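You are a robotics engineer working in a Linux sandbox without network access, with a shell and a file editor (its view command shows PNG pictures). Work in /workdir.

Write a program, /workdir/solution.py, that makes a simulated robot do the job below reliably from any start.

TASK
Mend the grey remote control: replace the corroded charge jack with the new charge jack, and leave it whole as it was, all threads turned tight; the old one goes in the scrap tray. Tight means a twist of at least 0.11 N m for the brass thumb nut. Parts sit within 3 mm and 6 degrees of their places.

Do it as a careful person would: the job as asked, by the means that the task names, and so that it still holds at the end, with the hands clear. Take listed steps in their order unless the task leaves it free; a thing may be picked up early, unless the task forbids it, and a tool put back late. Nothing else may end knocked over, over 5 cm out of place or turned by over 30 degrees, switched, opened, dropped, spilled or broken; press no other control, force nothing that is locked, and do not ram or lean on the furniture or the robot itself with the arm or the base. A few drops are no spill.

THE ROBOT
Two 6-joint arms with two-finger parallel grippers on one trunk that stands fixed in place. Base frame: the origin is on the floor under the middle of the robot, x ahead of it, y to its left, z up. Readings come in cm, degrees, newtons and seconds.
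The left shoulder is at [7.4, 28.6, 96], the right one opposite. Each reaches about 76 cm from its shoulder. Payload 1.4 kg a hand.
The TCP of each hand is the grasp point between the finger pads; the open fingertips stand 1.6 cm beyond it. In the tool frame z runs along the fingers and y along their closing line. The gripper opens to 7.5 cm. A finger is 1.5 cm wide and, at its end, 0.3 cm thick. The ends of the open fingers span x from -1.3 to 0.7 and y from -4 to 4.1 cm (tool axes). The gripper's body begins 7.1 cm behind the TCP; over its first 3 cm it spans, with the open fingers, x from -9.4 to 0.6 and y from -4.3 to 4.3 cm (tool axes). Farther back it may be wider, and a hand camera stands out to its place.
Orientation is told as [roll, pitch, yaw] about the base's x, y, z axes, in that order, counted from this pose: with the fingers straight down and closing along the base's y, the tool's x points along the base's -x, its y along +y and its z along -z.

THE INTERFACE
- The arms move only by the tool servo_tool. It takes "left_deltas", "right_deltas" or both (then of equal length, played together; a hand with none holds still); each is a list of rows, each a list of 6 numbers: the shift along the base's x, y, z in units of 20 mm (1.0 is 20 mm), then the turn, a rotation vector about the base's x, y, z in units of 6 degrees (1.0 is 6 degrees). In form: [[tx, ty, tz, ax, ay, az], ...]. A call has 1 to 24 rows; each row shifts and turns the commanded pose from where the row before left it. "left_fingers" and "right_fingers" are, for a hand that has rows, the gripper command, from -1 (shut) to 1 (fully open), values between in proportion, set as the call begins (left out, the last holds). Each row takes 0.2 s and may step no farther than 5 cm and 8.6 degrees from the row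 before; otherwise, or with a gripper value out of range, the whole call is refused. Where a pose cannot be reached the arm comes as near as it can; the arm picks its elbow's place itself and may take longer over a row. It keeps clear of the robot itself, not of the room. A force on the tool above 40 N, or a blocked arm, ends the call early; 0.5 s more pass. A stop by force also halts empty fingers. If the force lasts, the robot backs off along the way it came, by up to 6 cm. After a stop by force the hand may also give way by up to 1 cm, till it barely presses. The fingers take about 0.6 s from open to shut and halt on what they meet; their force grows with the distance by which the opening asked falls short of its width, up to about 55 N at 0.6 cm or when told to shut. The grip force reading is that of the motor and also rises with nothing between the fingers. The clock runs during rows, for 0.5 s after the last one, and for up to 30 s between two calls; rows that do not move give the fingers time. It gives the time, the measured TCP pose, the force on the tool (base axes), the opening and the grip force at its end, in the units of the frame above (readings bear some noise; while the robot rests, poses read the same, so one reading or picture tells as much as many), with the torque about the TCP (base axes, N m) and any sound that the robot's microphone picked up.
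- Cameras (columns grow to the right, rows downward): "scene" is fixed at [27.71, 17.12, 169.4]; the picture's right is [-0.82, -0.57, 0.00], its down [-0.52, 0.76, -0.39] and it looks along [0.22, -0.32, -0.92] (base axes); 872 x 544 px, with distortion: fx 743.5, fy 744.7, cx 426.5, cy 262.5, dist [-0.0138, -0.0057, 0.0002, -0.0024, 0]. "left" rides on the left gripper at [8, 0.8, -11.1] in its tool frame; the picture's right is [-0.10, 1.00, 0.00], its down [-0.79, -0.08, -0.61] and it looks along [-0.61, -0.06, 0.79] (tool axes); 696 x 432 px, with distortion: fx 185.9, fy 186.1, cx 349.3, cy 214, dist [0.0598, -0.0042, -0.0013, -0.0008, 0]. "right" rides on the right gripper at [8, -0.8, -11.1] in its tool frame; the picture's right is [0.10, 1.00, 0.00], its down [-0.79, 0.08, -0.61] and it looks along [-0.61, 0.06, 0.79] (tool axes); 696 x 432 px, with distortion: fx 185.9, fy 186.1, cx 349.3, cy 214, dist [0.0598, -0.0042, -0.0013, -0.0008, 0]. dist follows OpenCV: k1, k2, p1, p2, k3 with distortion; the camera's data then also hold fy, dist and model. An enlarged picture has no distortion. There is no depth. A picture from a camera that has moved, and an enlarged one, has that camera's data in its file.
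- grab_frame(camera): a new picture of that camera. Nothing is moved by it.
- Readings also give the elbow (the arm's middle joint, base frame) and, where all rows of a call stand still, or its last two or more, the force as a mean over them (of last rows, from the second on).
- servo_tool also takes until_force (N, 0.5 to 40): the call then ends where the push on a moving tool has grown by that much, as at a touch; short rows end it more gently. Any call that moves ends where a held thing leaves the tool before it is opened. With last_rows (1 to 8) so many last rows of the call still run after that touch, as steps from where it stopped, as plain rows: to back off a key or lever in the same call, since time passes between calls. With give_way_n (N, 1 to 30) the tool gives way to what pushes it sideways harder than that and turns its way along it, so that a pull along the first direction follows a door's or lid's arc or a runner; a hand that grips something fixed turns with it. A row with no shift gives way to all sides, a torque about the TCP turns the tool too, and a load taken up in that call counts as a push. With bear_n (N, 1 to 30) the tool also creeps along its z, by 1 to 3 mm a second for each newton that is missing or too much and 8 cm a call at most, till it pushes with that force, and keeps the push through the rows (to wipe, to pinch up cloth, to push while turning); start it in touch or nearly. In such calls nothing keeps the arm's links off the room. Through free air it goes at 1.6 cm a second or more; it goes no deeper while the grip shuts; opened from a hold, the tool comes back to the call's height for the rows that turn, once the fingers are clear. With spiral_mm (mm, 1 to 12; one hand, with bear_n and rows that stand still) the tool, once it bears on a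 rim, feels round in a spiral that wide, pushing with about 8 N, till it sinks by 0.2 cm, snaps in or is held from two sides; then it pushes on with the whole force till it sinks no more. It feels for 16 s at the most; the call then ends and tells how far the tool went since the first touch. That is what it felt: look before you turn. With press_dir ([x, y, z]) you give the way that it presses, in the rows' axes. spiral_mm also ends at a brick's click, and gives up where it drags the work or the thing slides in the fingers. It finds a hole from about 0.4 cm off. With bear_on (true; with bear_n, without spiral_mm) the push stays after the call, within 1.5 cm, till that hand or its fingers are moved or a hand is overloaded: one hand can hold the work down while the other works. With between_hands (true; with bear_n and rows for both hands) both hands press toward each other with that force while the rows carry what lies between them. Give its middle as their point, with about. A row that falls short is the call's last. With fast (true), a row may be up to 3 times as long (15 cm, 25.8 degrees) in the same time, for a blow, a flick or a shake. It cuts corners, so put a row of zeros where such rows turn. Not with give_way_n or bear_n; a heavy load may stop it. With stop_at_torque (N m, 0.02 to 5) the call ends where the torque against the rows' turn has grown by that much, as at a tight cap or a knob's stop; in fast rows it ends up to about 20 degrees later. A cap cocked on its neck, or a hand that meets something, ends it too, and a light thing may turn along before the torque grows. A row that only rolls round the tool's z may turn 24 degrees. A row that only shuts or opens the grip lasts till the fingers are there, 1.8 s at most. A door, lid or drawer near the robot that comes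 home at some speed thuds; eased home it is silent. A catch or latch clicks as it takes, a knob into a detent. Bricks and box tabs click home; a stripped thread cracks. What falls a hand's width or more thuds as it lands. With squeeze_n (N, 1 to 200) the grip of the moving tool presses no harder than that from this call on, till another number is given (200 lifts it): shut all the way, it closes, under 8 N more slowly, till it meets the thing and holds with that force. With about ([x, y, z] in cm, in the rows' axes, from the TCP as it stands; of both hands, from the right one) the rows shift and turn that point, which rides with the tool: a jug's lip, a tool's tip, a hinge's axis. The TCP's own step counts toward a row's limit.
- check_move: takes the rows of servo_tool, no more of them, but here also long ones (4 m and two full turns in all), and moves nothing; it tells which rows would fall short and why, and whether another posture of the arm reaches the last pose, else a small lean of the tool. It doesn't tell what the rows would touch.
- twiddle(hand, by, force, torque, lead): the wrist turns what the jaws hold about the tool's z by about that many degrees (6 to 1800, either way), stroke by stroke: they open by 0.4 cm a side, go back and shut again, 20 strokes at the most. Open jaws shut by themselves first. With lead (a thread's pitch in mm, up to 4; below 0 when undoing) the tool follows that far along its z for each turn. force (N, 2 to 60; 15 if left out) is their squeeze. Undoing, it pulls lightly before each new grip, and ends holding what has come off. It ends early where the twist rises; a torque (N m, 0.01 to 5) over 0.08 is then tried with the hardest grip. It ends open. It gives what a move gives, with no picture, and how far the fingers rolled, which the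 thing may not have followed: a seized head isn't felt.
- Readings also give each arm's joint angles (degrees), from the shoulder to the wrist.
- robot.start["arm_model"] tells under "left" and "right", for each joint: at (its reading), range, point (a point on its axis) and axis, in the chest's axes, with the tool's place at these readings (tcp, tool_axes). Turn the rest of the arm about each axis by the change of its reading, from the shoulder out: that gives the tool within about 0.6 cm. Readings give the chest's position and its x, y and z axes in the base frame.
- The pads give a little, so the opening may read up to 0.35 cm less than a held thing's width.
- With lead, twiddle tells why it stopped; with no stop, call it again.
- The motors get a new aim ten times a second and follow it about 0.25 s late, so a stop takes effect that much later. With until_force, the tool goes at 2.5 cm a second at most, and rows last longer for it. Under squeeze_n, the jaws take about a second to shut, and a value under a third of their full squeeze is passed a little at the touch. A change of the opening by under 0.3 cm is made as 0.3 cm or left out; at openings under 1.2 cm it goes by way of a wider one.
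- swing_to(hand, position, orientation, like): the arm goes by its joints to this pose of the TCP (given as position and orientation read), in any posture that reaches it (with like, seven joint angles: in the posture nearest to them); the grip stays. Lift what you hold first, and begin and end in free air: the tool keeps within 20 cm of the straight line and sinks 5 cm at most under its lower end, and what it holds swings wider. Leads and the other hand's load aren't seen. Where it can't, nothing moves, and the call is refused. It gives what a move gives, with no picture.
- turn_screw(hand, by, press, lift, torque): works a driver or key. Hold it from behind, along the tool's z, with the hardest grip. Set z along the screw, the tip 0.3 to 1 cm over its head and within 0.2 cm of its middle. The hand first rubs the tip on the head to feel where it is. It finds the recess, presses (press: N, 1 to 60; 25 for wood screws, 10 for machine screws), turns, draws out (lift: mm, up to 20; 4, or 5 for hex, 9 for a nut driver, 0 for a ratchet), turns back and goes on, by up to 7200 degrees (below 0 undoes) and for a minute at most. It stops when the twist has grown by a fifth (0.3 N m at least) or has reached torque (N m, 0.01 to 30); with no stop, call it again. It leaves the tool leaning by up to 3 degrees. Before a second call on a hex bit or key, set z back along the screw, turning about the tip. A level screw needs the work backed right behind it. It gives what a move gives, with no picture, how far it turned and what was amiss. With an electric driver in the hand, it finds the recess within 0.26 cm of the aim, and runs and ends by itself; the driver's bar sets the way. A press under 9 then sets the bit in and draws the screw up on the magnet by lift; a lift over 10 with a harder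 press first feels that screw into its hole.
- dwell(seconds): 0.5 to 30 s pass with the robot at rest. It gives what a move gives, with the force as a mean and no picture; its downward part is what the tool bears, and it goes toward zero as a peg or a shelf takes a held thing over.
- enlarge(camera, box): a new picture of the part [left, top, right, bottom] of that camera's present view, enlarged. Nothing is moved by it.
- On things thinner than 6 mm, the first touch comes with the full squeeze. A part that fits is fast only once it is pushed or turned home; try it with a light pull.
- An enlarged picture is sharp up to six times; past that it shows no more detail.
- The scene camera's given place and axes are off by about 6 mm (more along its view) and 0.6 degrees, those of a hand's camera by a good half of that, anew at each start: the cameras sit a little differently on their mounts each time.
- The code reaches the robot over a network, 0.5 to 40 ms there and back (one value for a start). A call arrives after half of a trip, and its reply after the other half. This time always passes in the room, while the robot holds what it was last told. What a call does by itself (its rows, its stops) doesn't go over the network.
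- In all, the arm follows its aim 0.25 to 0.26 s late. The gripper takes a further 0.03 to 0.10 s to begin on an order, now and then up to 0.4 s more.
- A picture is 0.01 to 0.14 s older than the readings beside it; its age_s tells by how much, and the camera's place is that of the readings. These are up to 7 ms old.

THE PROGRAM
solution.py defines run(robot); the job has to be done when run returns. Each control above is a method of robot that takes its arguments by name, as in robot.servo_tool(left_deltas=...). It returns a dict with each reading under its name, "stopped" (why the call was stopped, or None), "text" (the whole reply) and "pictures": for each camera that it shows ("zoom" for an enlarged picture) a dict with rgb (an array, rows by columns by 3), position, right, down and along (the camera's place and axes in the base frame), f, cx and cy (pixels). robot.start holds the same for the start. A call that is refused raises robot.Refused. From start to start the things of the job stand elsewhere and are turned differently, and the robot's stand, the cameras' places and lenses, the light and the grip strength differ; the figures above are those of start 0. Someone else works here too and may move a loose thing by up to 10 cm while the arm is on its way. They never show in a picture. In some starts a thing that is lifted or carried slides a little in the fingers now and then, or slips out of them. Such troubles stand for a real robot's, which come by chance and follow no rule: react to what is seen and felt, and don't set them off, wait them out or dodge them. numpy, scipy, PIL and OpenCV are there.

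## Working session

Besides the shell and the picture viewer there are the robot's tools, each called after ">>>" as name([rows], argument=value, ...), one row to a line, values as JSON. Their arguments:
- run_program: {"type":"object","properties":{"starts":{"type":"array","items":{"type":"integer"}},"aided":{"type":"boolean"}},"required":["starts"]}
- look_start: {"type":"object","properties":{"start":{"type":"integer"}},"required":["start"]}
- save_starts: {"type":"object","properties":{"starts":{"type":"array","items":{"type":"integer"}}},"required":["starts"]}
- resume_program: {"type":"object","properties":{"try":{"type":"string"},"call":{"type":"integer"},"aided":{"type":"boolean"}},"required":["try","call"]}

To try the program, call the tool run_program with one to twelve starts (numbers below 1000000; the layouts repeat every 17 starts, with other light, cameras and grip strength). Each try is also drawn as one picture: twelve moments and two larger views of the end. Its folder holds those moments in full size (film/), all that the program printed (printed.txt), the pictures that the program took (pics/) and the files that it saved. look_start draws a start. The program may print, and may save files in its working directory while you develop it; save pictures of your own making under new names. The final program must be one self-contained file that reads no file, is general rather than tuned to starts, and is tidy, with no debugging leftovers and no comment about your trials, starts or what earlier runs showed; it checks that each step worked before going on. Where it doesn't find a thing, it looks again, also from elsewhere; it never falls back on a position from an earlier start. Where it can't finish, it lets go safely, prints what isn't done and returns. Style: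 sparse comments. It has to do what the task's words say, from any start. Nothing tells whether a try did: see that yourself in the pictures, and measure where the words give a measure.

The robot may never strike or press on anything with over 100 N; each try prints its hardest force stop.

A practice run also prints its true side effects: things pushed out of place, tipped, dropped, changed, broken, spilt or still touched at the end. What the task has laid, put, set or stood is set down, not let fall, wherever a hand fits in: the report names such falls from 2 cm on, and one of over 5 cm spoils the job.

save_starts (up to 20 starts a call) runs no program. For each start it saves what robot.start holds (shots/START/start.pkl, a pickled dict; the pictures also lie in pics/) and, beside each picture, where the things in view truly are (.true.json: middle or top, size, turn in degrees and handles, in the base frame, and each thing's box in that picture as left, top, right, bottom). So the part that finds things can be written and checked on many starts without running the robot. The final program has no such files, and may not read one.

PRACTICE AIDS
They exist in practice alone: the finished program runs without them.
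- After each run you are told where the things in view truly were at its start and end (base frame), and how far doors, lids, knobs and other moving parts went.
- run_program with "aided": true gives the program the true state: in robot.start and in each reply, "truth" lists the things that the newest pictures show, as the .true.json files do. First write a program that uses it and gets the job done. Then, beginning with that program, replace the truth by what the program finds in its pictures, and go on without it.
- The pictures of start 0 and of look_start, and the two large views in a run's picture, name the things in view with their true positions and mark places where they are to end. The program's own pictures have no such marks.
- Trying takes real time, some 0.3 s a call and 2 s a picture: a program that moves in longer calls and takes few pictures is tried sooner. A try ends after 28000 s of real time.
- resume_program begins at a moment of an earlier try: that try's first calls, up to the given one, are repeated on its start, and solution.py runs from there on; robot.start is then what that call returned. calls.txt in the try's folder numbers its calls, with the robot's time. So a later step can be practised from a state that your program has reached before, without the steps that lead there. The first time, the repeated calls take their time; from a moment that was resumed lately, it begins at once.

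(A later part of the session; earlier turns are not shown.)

```bash
cd /workdir && cat src/d_arm.py
```

```text
# ---------------------------------------------------------------- arms

class Chain:
    MOVING = [0, 1, 3, 4, 5, 6]

    def __init__(self, model, chest):
        self.start = np.radians(model["at"])[self.MOVING]
        self.points = np.array(model["point"])[self.MOVING] + chest
        axes = np.array(model["axis"])[self.MOVING]
        self.axes = axes / norm(axes, axis=1, keepdims=True)
        self.home = frame(np.add(model["tcp"], chest), model["tool_axes"])
        self.low, self.high = np.radians(model["range"])[self.MOVING].T + [[4 * DEG], [-4 * DEG]]
        self.low[2] = 30 * DEG  # the elbow stays well bent
        self.neutral = np.array([25, 35, 80, 60, 90, 0]) * DEG

    def forward(self, q):
        """Tool pose and its Jacobian."""
        T, points, axes = np.eye(4), [], []
        for point, axis, angle in zip(self.points, self.axes, q - self.start):
            points.append(apply(T, point))
            axes.append(T[:3, :3] @ axis)
            joint = pose(turn=axis * angle)
            joint[:3, 3] = point - joint[:3, :3] @ point
            T = T @ joint
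        T = T @ self.home
        return T, np.c_[np.cross(axes, T[:3, 3] - points), axes].T


def solve(forward, goal, q):
    """Joint angles at which forward gives the goal, or None."""
    for _ in range(30):
        T, J = forward(q)
        error = gap(T, goal)
        if abs(error).max() < 1e-5:
            return q
        step = np.linalg.lstsq(J, error, rcond=None)[0]
        q = q + step * min(1, 0.4 / abs(step).max())
        q[2] = max(q[2], 20 * DEG)
    return None


def eased(n):
    return np.r_[np.arange(1, n), n - 0.4, n - 0.1, n] / n


SAFE_HEIGHT = 11.5


class Arm:
    STIFFNESS = np.array([8000, 8000, 8000, 1000, 1000, 1000])  # N cm per radian
    JERK = np.array([0.14, 0.2, 0.3, 0.07, 0.05, 0.1]) * DEG  # scatter of a small move
    LAG = np.array([[0.6, 0.53, 0.88, 1.25, 1.1, 0.95], [0.6, 0.33, 1.1, 1.25, 1.1, 0.95]]) * DEG  # for each way
    LAG_PER_CM = np.outer([0.024, 0.043], [0, 1, 0, 0, 0, 0]) * DEG  # of reach
    SUBSETS = [np.array(s) for s in itertools.product((False, True), repeat=6) if any(s)]

    def __init__(self, robot, name):
        start = robot.start
        self.robot, self.name = robot, name
        self.side = 1 if name == "left" else -1
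        self.chain = Chain(start["arm_model"][name], start["chest position"])
        self.q = self.chain.start
        self.note(start)
        self.command = self.read
        self.wide = Shot(start["pictures"][name])
        self.mount = self.given_mount = inv(self.read) @ self.wide.given
        self.more_lag = np.zeros((2, 6))
        self.locate(np.eye(4))
        self.other = self.load = self.held = None
        self.aim = self.way = self.push = None

    def note(self, reply):
        get = lambda key: np.array(reply[f"{self.name}_{key}"], float)
        turn = Rotation.from_euler("xyz", get("orientation"), degrees=True).as_rotvec()
        self.read = pose(get("position"), turn) @ FINGERS_DOWN
        told = np.radians(get("joint angles"))[Chain.MOVING]
        exact = solve(self.chain.forward, self.read, told)
        self.q = told if exact is None else exact
        self.width, self.squeeze = float(get("grip_width")), float(get("grip_force"))
        self.force, self.torque = get("ft_force"), get("wrist_torque")
        self.heard = str(reply.get("heard") or "")
        self.reply = reply  # LOG
        return reply

    # Where the tool truly is: the readings, plus joint offsets learnt from pictures.

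    def locate(self, work):
        self.to_work = inv(work)
        self.bias = np.zeros(10)
        self.bias_doubt = np.diag(np.r_[np.full(6, 2 * DEG), 2, 2, 0.7, 5 * DEG] ** 2)
        self.trim = np.eye(4)
        self.fixes = []

    def modelled(self, q, bias):
        T, J = self.chain.forward(q + bias[:6])
        W = pose(bias[6:9], (0, 0, bias[9])) @ self.to_work
        return W @ T, np.r_[W[:3, :3] @ J[:3], W[:3, :3] @ J[3:]]

    def true(self, q):
        T, J = self.modelled(q, self.bias)
        return T @ self.trim, J

    @property
    def tool(self):
        return self.true(self.q)[0]

    @property
    def camera(self):
        return self.tool @ self.mount

    @property
    def empty(self):
        return not self.load or self.width < self.load.core.min() - 0.4

    def learn(self, q, camera):
        tool, before, P = camera @ inv(self.mount), self.bias, self.bias_doubt
        for _ in range(3):
            T = self.modelled(q, self.bias)[0]
            H = np.array([gap(T, self.modelled(q, self.bias + d)[0]) for d in 1e-4 * np.eye(10)]).T / 1e-4
            gain = P @ H.T @ inv(H @ P @ H.T + np.diag(spread(0.1, 0.25) ** 2))
            self.bias = before + gain @ (gap(T, tool) + H @ (self.bias - before))
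        drift = np.r_[np.full(6, 0.03 * DEG), 0.02, 0.02, 0, 0.03 * DEG]
        self.bias_doubt = P - gain @ H @ P + np.diag(drift ** 2)
        self.trim = inv(self.modelled(q, self.bias)[0]) @ tool
        self.fixes.append((q, camera))

    def zoom(self, points, masked=True):
        """An enlarged picture of these points, given in the tool's frame, with the hand at rest."""
        uv = np.clip(self.wide.pixels(apply(inv(self.mount), points)), 0, self.wide.size)
        half = np.maximum(np.ptp(uv, axis=0) / 2, self.wide.size / 12)
        middle = np.clip((uv.max(0) + uv.min(0)) / 2, half, self.wide.size - half)
        box = [int(v) for v in (*(middle - half), *(middle + half))]
        take = lambda: Shot(self.robot.enlarge(camera=self.name, box=box)["pictures"]["zoom"])
        shot = take()
        if norm(gap(self.read @ self.given_mount, shot.given)[:3]) > 0.08:
            LOG(self, "moving", gap(self.read @ self.given_mount, shot.given))
            self.note(self.robot.dwell(seconds=0.5))
            shot = take()
            self.given_mount = inv(self.read) @ shot.given
        if masked:
            self.mask(shot)
        return shot

    def mask(self, shot):
        for outline in finger_outlines(self.width):
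            shot.hide(apply(inv(self.mount), outline), hull=False)
        shot.hide(apply(inv(self.mount), corners((-9.4, -4.6, -13), (0.7, 4.6, -6.6))))

    def fix(self):
        """Find the tool's true pose from the remote's edges, if they are in view."""
        view, edges = inv(self.mount), carried(inv(self.tool), REMOTE_EDGES)
        self.wide.clear[:] = 1
        self.mask(self.wide)
        keep, uv, _ = self.wide.visible(carried(view, edges))
        near = edges[keep, 0][(abs(uv - self.wide.centre + (0, 30)) < (200, 130)).all(1)]
        if keep.sum() < 150 or self.camera[2, 3] < 12:
            return False
        for wide_search in (not self.fixes or len(near) < 170, True):
            if wide_search:
                shot = self.zoom(np.concatenate([edges[keep, 0] + c for c in corners((-3, -3, 0), (3, 3, 0))]))
                guesses = [pose((0, 0, z), (0, 0, a * DEG)) for z in range(-2, 3) for a in range(-12, 13, 3)]
                search = spread(3, 4), 0.25 * shot.f, guesses
            else:
                shot = self.zoom(np.concatenate([near + 0.5, near - 0.5]))
                search = spread(0.5, 0.5), 0.05 * shot.f
            if self.load:
                shot.hide(apply(view @ self.held, self.load.corners()))
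            D, share, count = shot.match(view, edges, *search)
            for _ in range(3 if wide_search else int(share < 0.65)):
                tilts = [raised(turned(D, (a * DEG, b * DEG, 0), apply(D, edges[:, 0].mean(0))), z / 6)
                         for a, b, z in itertools.product((-4, 0, 4), repeat=3)]
                again = shot.match(view, edges, search[0], 0.06 * shot.f, tilts)
                if again[1] > share + 0.02:
                    D, share, count = again
            LOG(self, "fix", gap(np.eye(4), D), share, count, shot)
            if share > 0.5 and count > (120 if self.fixes else 220):
                self.learn(self.q, self.tool @ inv(D) @ self.mount)
                return True
        return False

    def find_fingers(self):
        """Correct the camera's place on the hand from where it sees the open fingers."""
        shot = self.zoom(corners((-1, -5.5, -3), (1.5, 5.5, 2.5)), masked=False)
        guesses = [pose(self.mount[:3, 2] * d) for d in np.arange(-1.2, 1.3, 0.3)]
        D, share, _ = shot.match(inv(self.mount), finger_edges(self.width), spread(1, 0.15), 0.08 * shot.f, guesses)
        LOG(self, "fingers", gap(np.eye(4), D), share, _, shot)
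        if share > 0.6:
            self.mount, fixes = inv(D) @ self.mount, self.fixes
            self.locate(inv(self.to_work))
            for q, camera in fixes:
                self.learn(q, camera)
        return share > 0.6

    # Moving: every joint sticks until its command leads by that joint's lag.

    def posture(self, goal, q=None):
        q = solve(self.true, goal, self.chain.neutral if q is None else q)
        return q if q is not None and (q >= self.chain.low).all() and (q <= self.chain.high).all() else None

    def reaches(self, goal):
        return all(self.posture(raised(goal, height)) is not None for height in (-1, 3))

    def leant(self, T, degrees):
        """The pose with the wrist leant toward the shoulder."""
        tips = apply(T, TIPS)
        axis = np.cross(UP, apply(self.to_work, self.chain.points[0]) - tips)
        return turned(T, axis / norm(axis) * degrees * DEG, tips)

    def nearest(self, goal):
        """The goal, leant a little if the arm would have to stretch for it."""
        for degrees in range(15):
            q = solve(self.true, self.leant(goal, degrees), self.q)
            if q is not None and q[2] > self.chain.low[2] - 2 * DEG:
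                return self.leant(goal, degrees)
        return goal

    def above(self, T, height):
        """A posture with the fingertips over those of T, at this height or more."""
        T = raised(T, max(0, height - apply(T, TIPS)[2]))
        for degrees in range(0, 50, 6):
            q = self.posture(self.leant(T, degrees))
            if q is not None:
                return q
        raise Trouble(f"a place is out of the {self.name} arm's reach")

    def send(self, commands, opening=None, **options):
        rows = []
        longest = np.array([4.5, 8.2 * DEG]) * (3 if options.get("fast") else 1)
        for q in commands:
            T = self.chain.forward(q)[0]
            step = gap(self.command, T)
            n = int((norm(step.reshape(2, 3), axis=1) / longest).max()) + 1
            rows += [(step / n / spread(2, 6)).tolist()] * n
            self.command = T
        if opening is not None:
            options[f"{self.name}_fingers"] = float(np.clip(opening / 3.75 - 1, -1, 1))
        rows = rows or [[0.0] * 6]
        for i in range(0, len(rows), 24):
            reply = self.note(self.robot.servo_tool(**{f"{self.name}_deltas": rows[i:i + 24]}, **options))
            why = reply["stopped"] or next((key for key in reply if "out of reach" in key), None)
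            if why:
                LOG(self, "STOP", why, self.force, self.width, self.heard)
                heard = self.heard
                for arm in (self, self.other):
                    arm.note(reply)
                    arm.command = arm.read
                    arm.anchor()
                self.heard = heard
                raise (Jolt if "force" in why else Trouble)(f"the {self.name} arm stopped: {why}")

    def anchor(self):
        """Set the command outright, where the hand is: summed rows drift, and a stop loses it."""
        self.aim, T = None, self.chain.forward(self.at_ease(self.q))[0]
        angles = Rotation.from_matrix((T @ FINGERS_DOWN)[:3, :3]).as_euler("xyz", degrees=True)
        with contextlib.suppress(self.robot.Refused):
            before = self.read  # LOG
            self.note(self.robot.swing_to(hand=self.name, position=T[:3, 3].tolist(), orientation=angles.tolist(),
                                          like=np.insert(self.q / DEG, 2, 0).tolist()))
            LOG(self, "anchor", gap(before, self.read), self.reply["stopped"] or "")
            self.command = T

    def lead(self, q, way):
        """The command's lead for joints going this way (-1 to 1 each)."""
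        reach = norm((self.chain.forward(q)[0][:3, 3] - self.chain.points[0])[:2])
        lag = self.LAG + self.LAG_PER_CM * reach + self.more_lag
        return (lag[0] - lag[1]) / 2 + way * lag.mean(0)

    def at_ease(self, q):
        return q + self.lead(q, 0) + self.strain(q)

    def strain(self, q, force=(0, 0, 0), twist=0.0, point=TIPS):
        """The further lead that bears the load and exerts a force (N) and a twist (N m)."""
        T, J = self.true(q)
        force = np.add(force, (0, 0, self.load.weight if self.load else 0))
        torque = np.cross(T[:3, :3] @ point, force) + (0, 0, 100 * twist)
        return J.T @ np.r_[force, torque] / self.STIFFNESS

    def follow(self, path, learn=False, force=(0, 0, 0), **options):
        """Run through joint postures, then take the strain off the joints."""
        aim, ways, commands = self.q, [np.zeros(6)], []
        for q in path:
            going = (abs(q - aim) > self.JERK / 2) | ((q - aim) * ways[-1] > 0)
            ways.append(np.where(going, np.sign(q - aim), ways[-1]))
            lead = self.lead(q, ways[-1]) + self.strain(q, force)
            if len(path) > 1 and not commands:
                commands.append(aim + lead)
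            aim = np.where(going, q, aim)
            commands.append(aim + lead)
        before = self.q  # LOG
        self.aim, way = None, ways[-1]
        self.send(commands + commands[-1:] * 2 + [self.at_ease(aim)], **options)
        LOG(self, "DATA", before, path, commands[-1], way, learn)
        if learn:
            steady = (np.array(ways[-5:]) * way >= 0).all(0)
            short = np.clip(0.5 * (aim - self.q) * way, -0.2 * DEG, 0.2 * DEG) * steady
            self.more_lag = np.clip(self.more_lag + short * [way > 0, way < 0], -0.7 * DEG, 0.7 * DEG)

    def line_to(self, goal, step, q):
        """Postures along a straight line, slowing toward its end."""
        start = self.true(q)[0]
        way = gap(start, goal)
        n = int(max(norm(way[:3]) / step, norm(way[3:]) / (7 * DEG))) + 1
        path = []
        for share in eased(n):
            q = solve(self.true, advanced(start, way * share), q)
            if q is None:
                raise Trouble(f"a place is out of the {self.name} arm's reach")
            path.append(q)
        return path

    def go(self, goal, step=1.5, **options):
        self.follow(self.line_to(self.nearest(goal), step, self.q), **options)
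        LOG(self, "go", gap(self.tool, goal), self.heard)

    def travel(self, goal, height=SAFE_HEIGHT, **options):
        """Rise, cross over by the joints, and come down to the goal."""
        self.anchor()
        here, there = apply(self.tool, TIPS), apply(goal, TIPS)
        if norm((there - here)[:2]) < 1.2 and norm(gap(self.tool, goal)[3:]) < 10 * DEG:
            height = max(here[2], there[2])
        up, over = self.above(self.tool, height), self.above(goal, height)
        n = int(abs((over - up) / (np.array([4, 4, 5, 7, 7, 7]) * DEG)).max()) + 1
        path = self.line_to(self.true(up)[0], 1.5, self.q)
        for share in eased(n):
            q = up + (over - up) * share
            T = self.true(q)[0]
            path.append(q if apply(T, TIPS)[2] > height - 0.3 else self.above(T, height))
        if there[2] < height:
            path += self.line_to(self.true(self.above(goal, 0))[0], 1.5, over)
        self.follow(path, True, **options)
        LOG(self, "travel", gap(self.tool, goal), self.heard)

    def drive(self, stages, point=TIPS):
        """Move in contact. A stage is a goal, the force to exert there and a number of rows."""
        if self.aim is None:
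            self.aim, self.way, self.push = self.q, np.zeros(6), self.strain(self.q)
        commands = []
        for goal, force, rows in stages:
            q = self.line_to(goal, 5, self.aim)[-1]
            step, push = q - self.aim, self.strain(q, force, point=point)
            self.way = np.where(abs(step) > 0.15 * DEG, np.sign(step), self.way * (0, 1, 1, 0, 0, 0))
            commands += list(np.linspace(self.aim + self.push, q + push, rows + 1)[1:] + self.lead(q, self.way))
            self.aim, self.push = q, push
        self.send(commands + commands[-1:])
        LOG(self, "drive", gap(goal, self.tool), force, self.force, self.width, self.heard)

    def bears(self, stages, point=TIPS):
        """Drive where a part may give suddenly; false if the jolt stopped the move."""
        with contextlib.suppress(Jolt):
            self.drive(stages, point)
            return True
        return False

    def jacobian(self, point):
        T, J = self.true(self.q)
        J[:3] += np.cross(J[3:].T, T[:3, :3] @ point).T
        return J

    def straight_pull(self):
        """A pull of 1 N upward, aimed so that the hand springs nearly straight up when it comes free."""
        J = self.jacobian(TIPS)[:3]
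        force = np.linalg.solve(J / self.STIFFNESS @ J.T, UP)
        return force / force[2] * (0.7, 0.7, 1)

    def relax(self):
        self.aim = None
        self.send([self.at_ease(self.q)])

    def miss(self, goal, point):
        return gap(self.tool @ pose(point), goal @ pose(point))

    def nudge(self, goal, slack, point):
        """One small move, by those joints that give the best chance of ending within the slack."""
        A, wanted = self.jacobian(point) / slack[:, None], self.miss(goal, point) / slack
        options = []
        for moving in self.SUBSETS:
            step = np.zeros(6)
            B = A[:, moving]
            step[moving] = np.linalg.solve(B.T @ B + np.diag((0.03 * norm(B, axis=0)) ** 2), B.T @ wanted)
            step[abs(step) < self.JERK / 2] = 0
            scatter = np.hypot(norm(A * (step != 0) * (self.JERK + 0.03 * abs(step)), axis=1), 0.2)
            left = abs(A @ step - wanted)
            options.append(((log_ndtr((1 - left) / scatter) + log_ndtr((1 + left) / scatter)).sum(), step))
        step = max(options, key=lambda option: option[0])[1]
        before = self.q  # LOG
        self.follow([self.q + step], True)
        LOG(self, "nudge", self.miss(goal, point), step / DEG, (self.q - before) / DEG)

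    def settle(self, goal, slack, point=TIPS, tries=6):
        for _ in range(tries):
            if (abs(self.miss(goal, point)) < slack).all():
                return True
            self.nudge(goal, slack, point)
        return (abs(self.miss(goal, point)) < slack).all()

    def align(self, goal, slack, point=TIPS, looks=5):
        """Settle on the goal until a picture confirms it."""
        goal = self.nearest(goal)
        for _ in range(looks):
            self.fix()
            if (abs(self.miss(goal, point)) < slack).all():
                return True
            self.settle(goal, 0.8 * slack, point, 3)
        return False

    def grip(self, opening, **options):
        self.send([], opening, **options)
        LOG(self, "grip", self.width, self.squeeze, self.heard)
```

```bash
cd /workdir && cat src/e_bench.py
```

```text
# ---------------------------------------------------------------- finding, picking and placing

def slack(x, y, z, degrees=1.5):
    return spread(np.array([x, y, z]), degrees)


class Bench:
    VIEWS = [(3, 13, 17, 0), (-1, 15, 14, 10), (-2, 10, 16, -35), (10, 16, 15, -60), (-4, 3, 15, -80), (12, 18, 17, 0)]

    def __init__(self, robot):
        self.robot = robot
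        self.left, self.right = self.arms = Arm(robot, "left"), Arm(robot, "right")
        self.left.other, self.right.other = self.right, self.left
        self.parts = self.nut, self.clamp, self.pack, self.old, self.new, self.tray = make_parts()
        for part in self.parts[:4]:
            part.pose = part.seat
        self.resting, self.chosen = set(), []

    def fitter(self, part):
        return self.left if part.yaw < 0 else self.right

    def rest(self, arm):
        if arm not in self.resting:
            arm.travel(arm.to_work @ hand_at(29, 36 * arm.side, BENCH_HEIGHT + 19, -20 * arm.side, -11))
            self.resting.add(arm)

    def use(self, arm):
        """Give this arm the room."""
        self.rest(arm.other)
        self.resting.discard(arm)
        return arm

    def views(self, arm):
        """Take the hand from one view of its side of the mat to the next."""
        for x, y, z, yaw in self.VIEWS:
            self.use(arm).travel(hand_at(x, 4 + y * arm.side, z, yaw * arm.side, -5), 14,
                                 opening=None if arm.load else 7.5)
            yield

    def get_bearings(self):
        pictures = dict(self.robot.start["pictures"])
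        for height in BENCH_HEIGHT + np.array([0, 0, 4, -4]):
            shots = {name: Shot(pictures[name]) for name in ("scene", "left", "right")}
            for arm in self.arms:
                arm.mask(shots[arm.name])
            _, work = max((spot_remote(s, height) for s in shots.values()), key=lambda found: found[0])
            for arm in self.arms:
                arm.locate(work)
            if all(self.calibrate(arm, height) for arm in self.arms):
                return
            for arm in self.arms:
                self.rest(arm)
            for name in shots:
                pictures[name] = self.robot.grab_frame(camera=name)["pictures"][name]
        raise Trouble("the remote control was not found")

    def calibrate(self, arm, height):
        for _ in self.views(arm):
            shot = Shot(self.robot.grab_frame(camera=arm.name)["pictures"][arm.name])
            arm.mask(shot)
            score, work = spot_remote(shot, height)
            LOG(arm, "spot", score, work)
            if score > 0.36 and (score > 0.45 or norm(apply(arm.to_work, work[:3, 3])) < 12):
                arm.locate(work)
            if arm.fix():
                break
        else:
            return False
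        for part in self.tray, self.new:
            if part.pose is None:
                self.recognise(arm, part, self.patches_on_mat(arm), [UPRIGHT])
        for x, y, yaw in ((-3, 19, 0), (-3, 15, 20), (0, 22, -15)):
            arm.travel(hand_at(x, 4 + y * arm.side, 9, yaw * arm.side))
            if arm.find_fingers():
                return True
        return False

    # Seeing the parts.

    def picture(self, arm, points, behind_remote=True):
        shot = arm.zoom(apply(inv(arm.tool), points))
        for _, low, high in REMOTE_BOXES if behind_remote else ():
            shot.hide(apply(inv(arm.camera), corners(low, high)))
        return shot

    def sight(self, arm, part, place, reach=1.5, lies=None):
        """Fit the part near this pose; given lies, in the best of them and turned any way.

        Gives the pose, the share of its edges that match and the share that is in view.
        """
        shot = self.picture(arm, apply(place, part.corners(np.array([reach, reach, 0.5]))), place[2, 3] < 2.5)
        view, fits = inv(arm.camera) @ place, []
        for lie in lies or [part.lie]:
            part.lay(lie)
            middle, edges = part.box.mean(0), np.copy(part.marked if lies else part.edges)
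            if over_mat(place[:3, 3]) < 0:
                edges[:, 4] = ANY
            scale = shot.f / apply(view, middle)[2]
            turns = [0] if part.round else range(0, 360, 8) if lies else range(-10, 11, 5)
            guesses = [turned(pose((0, 0, z)), (0, 0, turn * DEG), middle)
                       for turn in turns for z in ((0,) if lies else (-0.6, 0, 0.6))]
            doubt = np.r_[1, 1, 0.3, np.radians([0.7, 0.7, 0.1 if part.round else 8])]
            D, share, count = shot.match(view, edges, doubt, reach * scale, guesses, max(2, round(scale / 20)))
            shown = [shot.share_shown(carried(T, edges)) for T in (view, view @ D)]
            score = count * (2 - 1 / max(share, 0.01)) - 4 * part.tumbled
            fits.append((score, lie, place @ D, share * (shown[1] > 0.6 * shown[0]), shown[bool(lies)]))
            LOG(arm, "sight", part.name, place @ D, share, shown[1], shot if lie == (lies or [lie])[-1] else "", TRUTH(arm, part), lie, score)
        _, lie, *found = max(fits, key=lambda fit: fit[0])
        part.lay(lie)
        return found

    def patches_on_mat(self, arm):
        """All that isn't blue."""
        places = grid(MAT[0] + 0.5, MAT[1] - 0.5, 0.7, 0.15)
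        rgb, shown = self.picture(arm, places[::10, ::10].reshape(-1, 3)).colours(apply(inv(arm.camera), places))
        warmth = sum(tints(rgb))
        return blobs(shown & (warmth > 0.55 * np.percentile(warmth[shown], 30)), places - (0, 0, 0.7), 5)

    def patches_beside_mat(self, arm):
        """All that stands out from the bare bench."""
        places = grid(MAT[0] - (4, 8), MAT[1] + 3, -0.5, 0.15)
        rgb, shown = self.picture(arm, places[::10, ::10].reshape(-1, 3)).colours(apply(inv(arm.camera), places))
        shown &= (over_mat(places) < 0) & (sum(tints(rgb)) > -0.1)
        looks = np.dstack([*tints(rgb), np.log(rgb.mean(-1) + 8) / 4])
        odd = norm(looks - np.median(looks[shown], axis=0), axis=-1) > 0.16
        return blobs(shown & odd, places + (0, 0, 0.5 - MAT_THICKNESS), 5)

    def recognise(self, arm, part, patches, lies):
        """Note the part's pose if it is one of these patches."""
        for patch in patches:
            middle, sides, _ = cv2.minAreaRect(patch[:, :2].astype(np.float32))
            part.lay(UPRIGHT)
            if clearance([(*middle, 0.7)], self.obstacles()) > 0 and all(
                    0.45 * size < side < size + 3 for size, side in zip(part.size, sorted(sides))):
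                guess = flat(*middle, patch[0, 2]) @ pose(-part.box.mean(0) * (1, 1, 0))
                place, share, shown = self.sight(arm, part, guess, 1 + part.size[1] / 2, lies)
                if share > 0.62 and shown > 0.6:
                    part.pose = place
                    return True
        return False

    def search_bench(self, part):
        if part.lost_at is None:
            arms = self.arms if part.yaw < 0 or part is self.tray else self.arms[::-1]
        else:
            arms = self.arms if part.lost_at[1] > 4 else self.arms[::-1]
        for arm in arms:
            for _ in self.views(arm):
                arm.fix()
                if any(self.recognise(arm, part, patches(arm), part.lies)
                       for patches in (self.patches_on_mat, self.patches_beside_mat)):
                    return True
                if part is self.old and self.tray.pose is not None:
                    place, share, shown = self.sight(arm, part, raised(self.tray.pose, 0.4), 4, part.lies)
                    if share > 0.7 and shown > 0.6:
                        part.pose = place
                        return True
        return False

    def search_seat(self, part):
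        if part.seat is None:
            return False
        part.lay(UPRIGHT)
        arm = self.use(self.fitter(part))
        arm.travel(raised(part.seat @ part.grip(self.seat_pitch(part)), 3.5), opening=5)
        self.seated(arm, part)
        return part.pose is not None

    def find(self, part):
        """Unless its place is known, look for the part on the bench and at its seat."""
        searches = [self.search_bench, self.search_seat]
        if part.lost_at is not None and part.seat is not None and norm((part.lost_at - part.seat[:3, 3])[:2]) < 2:
            searches.reverse()
        if part.pose is None and not any(search(part) for search in searches):
            raise Trouble(f"the {part.name} was not found")

    def seated(self, arm, part):
        arm.fix()
        part.pose, share, _ = self.sight(arm, part, part.seat, 0.8)
        if share < (0.34 if part.round else 0.55):  # the nut's flanks mirror the clamp
            part.lose(part.seat)
            return False
        return (abs(gap(part.pose, raised(part.seat, -0.12))) < slack(0.3, 0.3, 0.37, 5.5)).all()

    def still_there(self, arm, part):
        """Whether the part lies about where it was; its pose is noted anew."""
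        place, share, shown = self.sight(arm, part, part.pose)
        if shown < 0.45:
            return True
        if share < 0.55:
            part.lose(part.pose)
            return False
        part.pose, shift = place, gap(part.pose, place)
        return norm(shift[:2]) < 2 and abs(shift[5]) < 15 * DEG

    def check(self, arm, part):
        if not self.still_there(arm, part):
            raise Trouble(f"the {part.name} has moved")

    def check_load(self, arm):
        """See how the part sits in the fingers now."""
        part, tips = arm.load, pose(TIPS)
        if arm.empty:
            raise Trouble(f"the {part.name} slipped from the fingers")
        shot = arm.zoom(apply(arm.held, part.corners(0.8)))
        edges = carried(inv(tips) @ arm.held, part.edges)
        scale, turns = shot.f / 14, [0] if part.round else (0, -6, 6)
        guesses = [pose((0, 0, z), (0, turn * DEG, 0)) for z in (0, 0.4, -0.4) for turn in turns]
        doubt = np.r_[0.15, 0.05, 0.2, np.radians([0.5, 1 if part.round else 4, 0.5])]
        D, share, _ = shot.match(inv(arm.mount) @ tips, edges, doubt, 0.5 * scale, guesses, max(2, round(scale / 20)))
        LOG(arm, "load", gap(np.eye(4), D), share, _, shot, arm.tool @ tips @ D @ inv(tips) @ arm.held, TRUTH(arm, part))
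        if share > 0.55:
            seen, middle = tips @ D @ inv(tips) @ arm.held, part.box.mean(0)
            # A small part's distance is seen badly, so along the line of sight the likeliest shift is taken.
            ray, likely = apply(seen, middle) - arm.mount[:3, 3], np.array([0.08, 0.05, 0.2])
            shift, ray = (apply(seen, middle) - apply(arm.held, middle)) / likely, ray / norm(ray)
            back = -(ray / likely) @ shift / (norm(ray / likely) ** 2 + (part.size.max() / 0.3) ** 2)
            arm.held = pose(back * ray) @ seen

    # Choosing grips and places.

    def obstacles(self, but=None):
        loose = [(part.pose, *part.box) for part in self.parts if part.pose is not None and part is not but]
        if but is not None and but.pose[2, 3] < -0.6:
            loose.append((np.eye(4), (*MAT[0], -MAT_THICKNESS), (*MAT[1], -0.2)))
        return REMOTE_BOXES + KEEP_OUT + [(self.left.to_work, *TRUNK)] + loose

    def choose(self, options, but=None, least=0.1, proviso=lambda option: True):
        """Of options (cost, opening, arm, tool pose, ...) the cheapest that is in reach and has room.

        A pose that was chosen before is dearer, as it may not have worked.
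        """
        points, boxes = {width: hand_points(width) for width in {o[1] for o in options}}, self.obstacles(but)
        rated = []
        for option in options:
            cost, opening, _, tool = option[:4]
            room = clearance(apply(tool, points[opening]), boxes)
            repeats = sum((abs(tool - T) < (0.1, 0.1, 0.1, 2)).all() for T in self.chosen)
            rated.append((cost + repeats ** 2 / 2 + 2.5 / np.clip(room, 0.1, 1 + least), room, option))
        for _, room, option in sorted(rated, key=lambda entry: entry[0]):
            if room > least and option[2].reaches(option[3]) and proviso(option):
                LOG(option[2], "choose", option[0], room, option[3] @ FINGERS_DOWN)
                self.chosen.append(option[3])
                return option[1:]
        raise Trouble("no hand has room there")

    def seat_pitch(self, part):
        """The least lean at which the hand reaches the part's seat."""
        for height, pitch in [*itertools.product((4.2,), (-11, -15, -19)), *itertools.product((3,), (-19, -23, -27, -31))]:
            if self.fitter(part).posture(raised(part.seat, height) @ part.grip(pitch)) is not None:
                return pitch
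        raise Trouble(f"the {part.name}'s place is out of reach")

    def useful_grips(self, part):
        """The hands, leans and turns that serve to fit the part or, if it has tumbled, to tip it back."""
        if part is self.old:
            return [*itertools.product([self.left], (0, -11, -25), range(0, 360, 90))]
        if part.tumbled:
            grips = itertools.product((0, -11, -25), (0, 180)) if part.long else itertools.product((33, -38), range(0, 360, 90))
            return [(arm, *grip) for grip in grips if part.tipping(part.grip(*grip)) is not None for arm in self.arms]
        return [(self.fitter(part), self.seat_pitch(part), turn) for turn in (range(0, 360, 20) if part.round else [0])]

    def grip_options(self, part):
        """The useful grips, and dearer ones that only serve to move the part."""
        useful = self.useful_grips(part)
        turns = range(0, 360, 20 if part.round else 180 if part.long else 90)
        leans = {0, -11, -25, -38, *(lean for _, lean, _ in useful)}
        for hand, lean, turn, roll in itertools.product(self.arms, leans, turns, (0, -15, 15)):
            serves = (hand, lean, turn) in useful and roll == 0
            grip = part.grip(lean, turn)
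            axis = flat(0, 0, 0, part.yaw + turn)[:3, 0]
            tips = apply(grip, TIPS)
            rolled = turned(raised(grip, max(0, abs(roll) / 22 - tips[2])), axis * roll * DEG, tips)
            cost = abs(yaw_of(part.pose @ grip) - part.yaw) / 300 if serves else 3 + abs(lean + 11) / 40 + abs(roll) / 20
            yield cost, part.across(grip) + 1.4, hand, part.pose @ rolled, rolled, grip, serves

    def close_on(self, arm, part, goal, grip, squeeze=35):
        """Shut the fingers on the part, which has the grip `grip` with the tool at `goal`."""
        across = part.across(grip)
        error = gap(np.eye(4), inv(arm.tool) @ goal) * (1, 0, 1, 0, 1, 0)
        arm.grip(0, squeeze_n=squeeze)
        if abs(arm.width - across + 0.1) > 0.3:
            arm.grip(across + 1.2)
            part.lose(part.pose)
            raise Trouble(f"the fingers missed the {part.name}")
        arm.load, arm.held, part.pose = part, advanced(np.eye(4), error) @ inv(grip), None

    def release(self, arm, room=1.1):
        part, arm.load = arm.load, None
        part.pose = arm.tool @ arm.held
        arm.relax()
        arm.grip(arm.width + room)
        return part

    def pick(self, part):
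        """Take the part from the bench with the grip for fitting it; first move or tip it if need be."""
        for _ in range(7):
            self.find(part)
            opening, hand, _, rolled, grip, serves = self.choose([*self.grip_options(part)], part)
            self.use(hand).travel(raised(part.pose @ rolled, part.size[2] + 1.5), opening=opening)
            hand.fix()
            for height in (part.size[2] - 0.3, 0):
                self.check(hand, part)
                hand.go(raised(part.pose @ rolled, height), 0.5)
                hand.settle(raised(part.pose @ rolled, height), slack(0.2, 0.2, 0.3 if height else 0.12, 2.5))
            self.check(hand, part)
            hand.settle(part.pose @ rolled, slack(0.12, 0.12, 0.1, 2.5))
            self.close_on(hand, part, part.pose @ rolled, grip)
            hand.go(raised(hand.tool, 1.5), 0.5)
            self.check_load(hand)
            if not serves:
                self.park(hand)
            elif part.tumbled and part is not self.old:
                self.tip_over(hand, part.tipping(grip))
            else:
                return
        raise Trouble(f"the {part.name} could not be gripped the right way")

    def lower(self, arm, goal):
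        """Bring the held part down till the bench takes it."""
        arm.travel(raised(goal, 2.5))
        meant = goal @ arm.held
        self.check_load(arm)
        goal = pose((meant - goal @ arm.held)[:3, 3]) @ goal
        arm.align(raised(goal, 2.5), slack(0.3, 0.3, 0.4, 2), looks=1)
        for depth in (0.7, 1.3, 1.9, 2.5):
            arm.go(raised(goal, -depth), 0.35)
            if arm.tool[2, 3] > goal[2, 3] - depth + 0.35:
                break

    def set_down(self, arm, goal):
        self.lower(arm, goal)
        part = self.release(arm)
        part.pose = flat(*part.pose[:3, 3], yaw_of(part.pose))
        arm.go(raised(arm.tool, part.size[2] + 0.5), 0.6)
        place, share, shown = self.sight(arm, part, part.pose)
        if share > 0.55 and shown > 0.45:
            part.pose = place

    def free_spot(self, arm, grip, proviso=lambda option: True):
        """A tool pose that stands the held part on the mat with this grip."""
        part, boxes, options = arm.load, self.obstacles(), []
        liked = {self.nut: (4, -15), self.clamp: (-4, -19), self.pack: (-6, 22)}.get(part, (-1, 22))
        body = np.concatenate(np.linspace(part.corners(), part.corners()[::-1], 5))
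        spots = grid((-7, -22), (17, 29), 0, 1 + part.tumbled).reshape(-1, 3)
        spots = spots[norm((spots - apply(arm.to_work, arm.chain.points[0]))[:, :2], axis=1) < 60]
        for spot, yaw in itertools.product(spots, range(-180, 180, 20) if part.tumbled else range(-90, 91, 30)):
            place = flat(*spot, yaw)
            outline = apply(place, body)
            inside = over_mat(outline).min()
            room = min(clearance(outline, boxes), 5) if inside > (1 if part.tumbled else -2.2) else 0
            if room > 1 + part.tumbled:
                cost = norm(spot[:2] - liked) / 10 + abs(yaw) / 40 * (not part.tumbled) + 6 / room - min(inside, 1) / 3
                options.append((cost, round(arm.width + 1.6, 1), arm, place @ grip, place))
        return self.choose(sorted(options, key=lambda option: option[0])[:1500], None, 0.6, proviso)[2]

    def park(self, arm):
        """Set the held part down where it can be taken with a useful grip."""
        part, boxes = arm.load, self.obstacles()
        takers = [(hand, part.grip(*grip)) for hand, *grip in self.useful_grips(part)[:1 if part.round else None]]
        points = hand_points(part.across(takers[0][1]) + 1.6)
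        can_be_taken = lambda option: any(
            clearance(apply(option[4] @ grip, points), boxes) > 0.8 and hand.reaches(option[4] @ grip)
            for hand, grip in takers)
        self.set_down(self.use(arm), self.free_spot(arm, inv(arm.held), can_be_taken))

    def tip_over(self, arm, tipping):
        self.lower(arm, self.free_spot(arm, tipping @ inv(arm.held)))
        part = self.release(arm, 0.7 if arm.load.long else 1.4)
        part.lose(part.pose)
        if part.long:  # it leans on the lower finger
            arm.go(pose(arm.tool[:3, 2] * (-4, -4, -0.6)) @ arm.tool, 0.5)
        arm.go(raised(arm.tool, 3), 0.6)
```

```bash
cd /workdir && cat src/f_job.py
```

```text
# ---------------------------------------------------------------- the repair

THREAD_PITCH = 0.08
THREAD_END, STUD_TIP = 7.8, 8.3
TIGHT = 0.27  # N m over the wrist's own drag: well over what is asked, as the reading is rough
PULLING_GRIP = hand_at(0, 0.6, 1.55, -90, -27)  # on the pack, leant clear of the other hand


class Repair(Bench):

    def in_remote(self, part):
        self.find(part)
        return norm((part.pose - part.seat)[:3, 3]) < 1.8

    def grip_in_seat(self, arm, part, grip, tolerance):
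        goal = raised(part.pose, max(0, part.seat[2, 3] - part.pose[2, 3])) @ grip
        over = raised(goal, max(1.8, 7 - apply(goal, TIPS)[2]))
        self.use(arm).travel(raised(over, 1.5), opening=part.size[0] + 1.1)
        if not arm.fix():
            raise Trouble("the remote control is not where it was")
        arm.go(over, 0.5)
        arm.align(over, slack(0.15, 0.2, 0.3))
        arm.go(goal, 0.4)
        arm.align(goal, tolerance)
        self.close_on(arm, part, goal, grip)

    def comes_free(self, arm, lift=0.7):
        """Try the held part with a light pull; it stays lifted if it comes."""
        arm.fix()
        start = arm.tool
        arm.go(raised(start, lift), 0.25)
        arm.fix()
        free = arm.tool[2, 3] - start[2, 3] > 0.45 * lift
        LOG(arm, "free", arm.tool[2, 3] - start[2, 3], lift)
        if not free:
            arm.go(start, 0.25)
        return free

    def let_go_in_seat(self, arm):
        self.release(arm)
        arm.go(raised(arm.tool, 2.5), 0.5)

    # The thumb nut.

    def nut_grip(self, yaw, height):
        return pose((0, 0, height)) @ self.nut.grip(turn=yaw - self.nut.yaw)

    def stroke_ends(self):
        yaws = [yaw for yaw in range(-85, 170, 5) if self.right.posture(self.nut_grip(yaw, 9)) is not None]
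        runs = np.split(yaws, np.flatnonzero(np.diff(yaws) > 5) + 1)
        longest = max(runs, key=len)
        if len(longest) < 22:
            raise Trouble("the thumb nut is out of reach")
        return longest[0] + 10, longest[-1] - 10

    def swing(self, start, degrees, rise=0.0, hop=0.0, **options):
        """Take the tool from the pose `start` round the stud."""
        arm, path = self.right, []
        for share in eased(int(abs(degrees) / (18 if hop else 12)) + 1):
            lift = rise * share + hop * np.sin(np.pi * share)
            path += arm.line_to(flat(0, 0, lift, degrees * share) @ start, 9, path[-1] if path else arm.q)[-1:]
        arm.follow(path, fast=True, **options)

    def grip_nut(self, yaw, squeeze):
        """Come to the nut on its stud with this yaw and take it."""
        arm, nut = self.use(self.right), self.nut
        goal = self.nut_grip(yaw, nut.pose[2, 3])
        if norm(apply(arm.tool, TIPS) - apply(goal, TIPS)) < 0.8:
            now = yaw_of(arm.tool)
            self.swing(self.nut_grip(now, nut.pose[2, 3]), yaw - now, hop=0.5, learn=True)
        else:
            arm.travel(raised(goal, 3.5), opening=3)
            arm.align(raised(goal, 1.8), slack(0.15, 0.15, 0.3))
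            arm.go(goal, 0.5)
        arm.fix()
        arm.settle(goal, slack(0.1, 0.1, 0.12))
        self.close_on(arm, nut, goal, nut.grip(), squeeze)
        return goal

    def leave_nut(self, height):
        self.release(self.right).pose = pose((0, 0, height))
        self.right.anchor()

    def take_nut_off(self):
        arm, nut = self.right, self.nut
        if not self.in_remote(nut):
            return
        low, high = self.stroke_ends()
        for _ in range(int(12 * 360 / (high - low))):
            rise = THREAD_PITCH * (high - low) / 360
            height = min(nut.pose[2, 3] + rise, THREAD_END)
            self.swing(self.grip_nut(low, 50), high - low, rise)
            LOG(arm, "undone", height, TRUTH(arm, nut))
            if height > THREAD_END - 0.1 and self.comes_free(arm):
                arm.go(raised(arm.tool, 1), 0.4)
                return self.park(arm)
            self.leave_nut(height)
        raise Trouble("the thumb nut does not come off")

    def twists(self):
        """Turn on round the stud in small steps, giving the twist read after each."""
        arm = self.right
        start, q = arm.tool, arm.q
        for degrees in range(3, 40, 3):
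            ahead = arm.line_to(flat(0, 0, 0, -degrees) @ start, 9, q)[-1]
            way, q = np.clip((ahead - q) / (0.3 * DEG), -1, 1) * (0, 0, 0, 1, 1, 1), ahead
            arm.send([q + arm.lead(q, way)] * 2)
            LOG(arm, "twist", degrees, arm.torque, (q - arm.q)[5] / DEG, arm.heard)
            yield arm.torque[2]

    def resistance(self, drag):
        """Turn on with a hard grip for as long as the nut resists; gives the most twist that it took."""
        self.right.grip(0, squeeze_n=200)
        felt = []
        for twist in self.twists():
            felt.append(twist - drag)
            if felt[-1] > TIGHT or len(felt) > 4 and max(felt[-4:]) < 0.07:
                break
        return max(felt)

    def start_nut(self, yaw, stroke):
        """Set the nut on the stud and turn it till the thread holds it."""
        arm = self.right
        self.pick(self.nut)
        arm.held = arm.held @ flat(0, 0, 0, yaw_of(inv(arm.held)) - yaw)
        for _ in range(3):
            self.lower_onto_stud(arm, THREAD_END + 0.2)
            self.swing(pose((0, 0, THREAD_END)) @ inv(arm.held), -stroke - 30, force=(0, 0, -2))
            if not self.comes_free(arm):
                return self.leave_nut(THREAD_END - 0.05)
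        raise Trouble("the thumb nut does not take the thread")

    def put_nut_on(self):
        arm, nut = self.right, self.nut
        low, high = self.stroke_ends()
        stroke, drag, felt = high - low - 35, None, [0, 0]
        if not self.in_remote(nut):
            self.start_nut(high, stroke)
        for _ in range(int(12 * 360 / stroke)):
            height = max(nut.pose[2, 3] - THREAD_PITCH * stroke / 360, nut.seat[2, 3])
            # With so light a grip the fingers slip before the thread is strained.
            self.swing(self.grip_nut(high, 12), -stroke, force=(0, 0, -1))
            if drag is not None and height < nut.seat[2, 3] + 0.07:
                felt.append(self.resistance(drag))
            LOG(arm, "done", height, TRUTH(arm, nut))
            self.leave_nut(height)
            if drag is None:
                drag = max(0, np.median([*itertools.islice(self.twists(), 5)]))
            if felt[-1] > TIGHT or min(felt[-2:]) > 0.7 * TIGHT:
                break
        else:
            raise Trouble("the thumb nut does not come tight")
        arm.go(raised(arm.tool, 2.5), 0.5)
        arm.go(self.nut_grip(high - 30, STUD_TIP + 1.5))
        if not self.seated(arm, nut):
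            raise Trouble("the thumb nut is not down on the clamp")

    # Taking parts out.

    def lift_clamp(self):
        arm, clamp = self.right, self.clamp
        self.grip_in_seat(arm, clamp, clamp.grip(self.seat_pitch(clamp)), slack(0.1, 0.2, 0.1))
        if not any(self.comes_free(arm, lift) for lift in (1.0, 1.6)):
            self.let_go_in_seat(arm)
            raise Trouble("the pack clamp does not lift")
        arm.go(raised(clamp.seat, 2.6) @ inv(arm.held), 0.4)

    @contextlib.contextmanager
    def holding_down(self):
        """The right hand presses on the clamp's post meanwhile."""
        arm, press = self.right, pose((0.4, 1.6, 6.3), (27 * DEG, 0, 0)) @ hand_at(0, 0, 0, 0, -11)
        corner = (0.55, 0, 1.55)
        self.resting.discard(arm)
        arm.travel(pose((0, -4, 5.5)) @ press, opening=0)
        arm.fix()
        arm.go(raised(press, 2.8))
        arm.align(raised(press, 2.8), slack(0.2, 0.2, 0.3, 2))
        try:
            arm.go(press, 0.4)
            arm.drive([(press, (0, 8, -22), 8)], corner)
            yield
        finally:
            if arm.aim is not None:
                arm.bears([(press, (0, 0, 0), 8)], corner)
            arm.go(raised(press, 3))
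            arm.go(pose((0, -5, 5.5)) @ press)

    def pull_out(self, part):
        arm, place = self.left, part.pose
        if part is self.pack:
            self.grip_in_seat(arm, part, PULLING_GRIP, slack(0.15, 0.3, 0.25))
        else:
            self.grip_in_seat(arm, part, part.grip(self.seat_pitch(part)), slack(0.12, 0.12, 0.15))
        start, upward = arm.tool, arm.straight_pull()
        rise = lambda: arm.tool[2, 3] - start[2, 3]
        with self.holding_down():
            arm.grip(0, squeeze_n=200)
            for pull in range(4, 37, 2):
                jolted = not arm.bears([(start, pull * upward, 3)])
                # The arm bends under the pull, so the readings rise before the part does.
                if jolted or "pop" in arm.heard or rise() > 1.1 + 0.03 * pull:
                    if rise() < 1.6:
                        arm.go(pose((0, -0.2, 2)) @ start, 0.5)
                    break
            else:
                arm.drive([(start, (0, 0, 0), 5)])
        arm.fix()
        if rise() < 0.7:
            arm.go(start, 0.25)
            self.let_go_in_seat(arm)
            part.pose = place
            raise Trouble(f"the {part.name} does not come out")

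    def take(self, part):
        """Get the part into the hand that fits it, from the mat or out of the remote."""
        if not self.in_remote(part):
            self.pick(part)
        elif part is self.clamp:
            self.lift_clamp()
        else:
            self.pull_out(part)

    def set_aside(self, part):
        if self.in_remote(part):
            self.take(part)
            self.park(self.fitter(part))

    def scrap_old_jack(self):
        arm, old, tray = self.left, self.old, self.tray
        in_tray = lambda: (abs(apply(inv(tray.pose), old.pose[:3, 3])) < tray.box[1] - 0.5).all()
        self.find(tray)
        self.find(old)
        if in_tray():
            return
        self.take(old)
        for _ in range(4):
            self.find(tray)
            options = []
            for yaw, lean in itertools.product(range(-180, 180, 20), (0, 8, 16, 24)):
                goal = arm.leant(flat(*tray.pose[:2, 3], 0.4 + lean / 50, yaw) @ inv(arm.held), lean)
                options.append((abs(yaw) / 200 + lean / 10, 2.6, arm, goal))
            goal, before = self.choose(options, tray)[2], tray.pose
            self.use(arm).travel(raised(goal, 3))
            if self.still_there(arm, tray):
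                break
        else:
            raise Trouble("the scrap tray keeps moving")
        self.set_down(arm, pose((*(tray.pose - before)[:2, 3], 0)) @ goal)
        if not in_tray():
            raise Trouble("the corroded jack does not lie in the tray")

    # Putting parts in.

    def lower_onto_stud(self, arm, height):
        """Set the held part's bore over the stud and work it down past the tip to this height."""
        at = lambda z, x=0, y=0: pose((x, y, z)) @ inv(arm.held)
        self.use(arm).travel(at(STUD_TIP + 1.5))
        for _ in range(4):
            arm.fix()
            self.check_load(arm)
            bore = arm.held[:3, 3]
            arm.go(at(STUD_TIP + 0.3), 0.4)
            arm.align(at(STUD_TIP + 0.2), slack(0.08, 0.08, 0.15, 1.2), bore)
            arm.go(at(STUD_TIP - 0.7), 0.2)
            for _ in range(5):
                arm.fix()
                LOG(arm, "onstud", arm.tool @ arm.held, TRUTH(arm, arm.load))
                x, y, z = apply(arm.tool, bore)
                if z < height and np.hypot(x, y) < (0.11 if z > THREAD_END else 0.25):
                    return
                arm.go(at(z - 0.3, -0.4 * x, -0.4 * y), 0.2, force=(0, 0, -1))
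            arm.go(at(STUD_TIP + 0.8), 0.4)
        raise Trouble(f"the {arm.load.name} does not go onto the stud")

    def put_clamp_on(self):
        arm, clamp = self.right, self.clamp
        self.take(clamp)
        self.lower_onto_stud(arm, STUD_TIP - 0.6)
        at = lambda z, yaw=0: clamp.seat @ flat(0, 0, z, yaw) @ inv(arm.held)
        for yaw in (0, 3, -3, 6, -6):
            arm.drive([(at(0.7, yaw), (0, 0, -1), 5)])
            arm.fix()
            LOG(arm, "onpin", arm.tool @ arm.held, TRUTH(arm, clamp))
            if (arm.tool @ arm.held)[2, 3] < clamp.seat[2, 3] + 0.9:
                break
        else:
            raise Trouble("the pack clamp does not go onto its pin")
        arm.drive([(at(-0.3), (0, 0, -2), 6)])
        self.let_go_in_seat(arm)
        for _ in range(3):
            seated = self.seated(arm, clamp)
            if clamp.pose is None or abs(yaw_of(clamp.pose)) < 3:
                break
            arm.go(at(0), 0.4)  # a light pinch sets it straight
            arm.align(at(0), slack(0.06, 0.2, 0.15), looks=3)
            arm.grip(0, squeeze_n=5)
            arm.grip(arm.width + 1.1)
            arm.go(raised(arm.tool, 2.5), 0.5)
        if not seated:
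            raise Trouble("the pack clamp is not seated")

    def put_pack_in(self):
        """One end goes in first and is pushed to the wall; then the pack is levelled and pressed down."""
        arm, pack = self.left, self.pack
        self.take(pack)
        at = lambda x, y, z, dip=0: pack.seat @ pose((x, y, z), (-dip * DEG, 0, 0)) @ inv(arm.held)
        off = lambda: (arm.tool @ arm.held - pack.seat)[:3, 3]
        self.use(arm).travel(at(0, 0, 3.5))
        for attempt in range(4):
            arm.fix()
            self.check_load(arm)
            for height, tolerance in ((1.8, slack(0.1, 0.15, 0.25, 1)), (1.1, slack(0.15, 0.25, 0.15, 1))):
                arm.go(at(0, -0.3, height, 4), 0.4)
                arm.align(at(0, -0.3, height, 4), tolerance, looks=3)
            arm.drive([(at(0, 0.15, 1, 4), (0, 1.5, 0), 4)])
            arm.fix()  # LOG
            LOG(arm, "wall", arm.tool @ arm.held, TRUTH(arm, pack))
            for strength in (0, 1, 1.5, 1.5):
                side = -strength * np.sign(off()[0])
                arm.drive([(at(0.15 * side, 0.1, 0.2), (1.2 * side, 0.7, -3), 8)])
                arm.fix()
                LOG(arm, "bay", arm.tool @ arm.held, TRUTH(arm, pack))
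                if off()[2] < 0.6 or abs(off()[1]) > 0.4:
                    break
            for push in range(8, 33, 4) if (abs(off()) < (0.25, 0.4, 0.9)).all() else ():
                arm.bears([(at(0, 0, -0.3), (0, 0, -push), 4)])
                arm.fix()
                LOG(arm, "press", arm.tool @ arm.held, TRUTH(arm, pack))
                if off()[2] < 0.12:
                    break
                arm.grip(0, squeeze_n=200)
            if off()[2] < 0.4:
                break
            arm.go(at(0, -0.3, 2.2), 0.4)
        else:
            raise Trouble("the battery pack does not go into its bay")
        arm.drive([(at(0, 0, -0.3), (0, 0, 0), 4)])
        self.let_go_in_seat(arm)
        if not self.seated(arm, pack):
            raise Trouble("the battery pack is not seated")

    def slide_into_seat(self, arm, jack):
        """The jack is leant and slid along the wall, till its low edge meets the side of its seat."""
        at = lambda x, y, z, roll=0: jack.seat @ pose((x, y, z), (0, -roll * DEG, 0)) @ inv(arm.held)
        arm.go(at(0.3, -0.25, 1, 7), 0.4)
        arm.align(at(0.3, -0.25, 1, 7), slack(0.15, 0.15, 0.25, 2), arm.held[:3, 3], looks=3)
        LOG(arm, "hover", arm.tool @ arm.held, TRUTH(arm, jack))
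        arm.go(at(0.3, 0.1, 0.9, 7), force=(0, 1, 0))
        arm.go(at(0.3, 0.05, 0.15, 7), 0.3, force=(0, 1, -1))
        side, level = 1, False
        for step in range(9):
            arm.fix()
            x, y, z = (arm.tool @ arm.held - jack.seat)[:3, 3]
            LOG(arm, "in", arm.tool @ arm.held, TRUTH(arm, jack))
            if level and z < 0.28 and abs(x) < 0.15:
                return True
            side = np.sign(x) if abs(x) > 0.1 else side
            level = step > 0 and not level and abs(x) < 0.1
            if level:
                arm.go(at(x, y + 0.05, z - 0.45), 0.2, force=(-0.5 * side, 1, -1))
            else:
                arm.go(at(-(0.05 + 0.03 * step) * side, max(y, 0) + 0.05, z - 0.1, 7 * side), 0.2, force=(0, 1, -2.5))
        arm.go(raised(arm.tool, 0.7), 0.4)
        return False

    def put_new_jack_in(self):
        arm, jack, point = self.left, self.new, (0, 0, 2)
        self.take(jack)
        over = lambda z: jack.seat @ pose((0.2, -0.4, z)) @ inv(arm.held)
        self.use(arm).travel(over(3.8))
        arm.fix()
        self.check_load(arm)
        arm.go(over(3.1), 0.4)
        arm.align(over(3.1), slack(0.25, 0.2, 0.35, 3), arm.held[:3, 3], looks=3)
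        if not any(self.slide_into_seat(arm, jack) for _ in range(3)):
            raise Trouble("the new jack does not go into its seat")
        start = arm.tool
        arm.grip(0, squeeze_n=200)
        arm.relax()
        for push in range(6, 36, 3):
            arm.bears([(start, (0, 0, -push), 2)], point)
            if "snap" in arm.heard:
                break
        else:
            raise Trouble("the new jack does not snap home")
        arm.drive([(start, (0, 0, 0), 5)], point)
        self.let_go_in_seat(arm)

    # Running the steps.

    def recover(self):
        """Leave both hands empty."""
        for arm in self.arms:
            arm.relax()
            if arm.load and arm.empty:
                arm.load.lose(arm.tool @ arm.held)
                arm.load = None
        for arm in self.arms:
            if arm.load:
                self.use(arm)
                if norm((arm.tool @ arm.held - arm.load.seat)[:3, 3]) < 1.5 and not self.comes_free(arm, 1.2):
                    self.let_go_in_seat(arm)
                else:
                    self.park(arm)

    def withdraw(self):
        for arm in self.arms:
            self.rest(arm)

    def steps(self):
        return [("find the remote control", self.get_bearings),
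                ("take the thumb nut off", self.take_nut_off),
                ("lift the pack clamp off", lambda: self.set_aside(self.clamp)),
                ("lift the battery pack out", lambda: self.set_aside(self.pack)),
                ("put the corroded jack in the scrap tray", self.scrap_old_jack),
                ("fit the new jack", self.put_new_jack_in),
                ("put the battery pack back", self.put_pack_in),
                ("put the pack clamp back", self.put_clamp_on),
                ("screw the thumb nut tight", self.put_nut_on),
                ("take the hands away", self.withdraw)]

    def attempt(self, title, step, tries=5):
        for again in range(tries):
            try:
                if again:
                    self.recover()
                step()
                return True
            except (Trouble, self.robot.Refused) as trouble:
                print(f"While trying to {title}: {trouble}")
        return False


def run(robot):
    job = Repair(robot)
    steps = job.steps()
    for index, step in enumerate(steps):
        if not job.attempt(*step):
            job.attempt("let go", job.recover, 2)
            job.attempt(*steps[-1], 2)
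            print("Not done: " + "; ".join(title for title, _ in steps[index:]))
            return
    print("The new jack is in, the remote control is whole again, and the old jack is in the scrap tray.")
```

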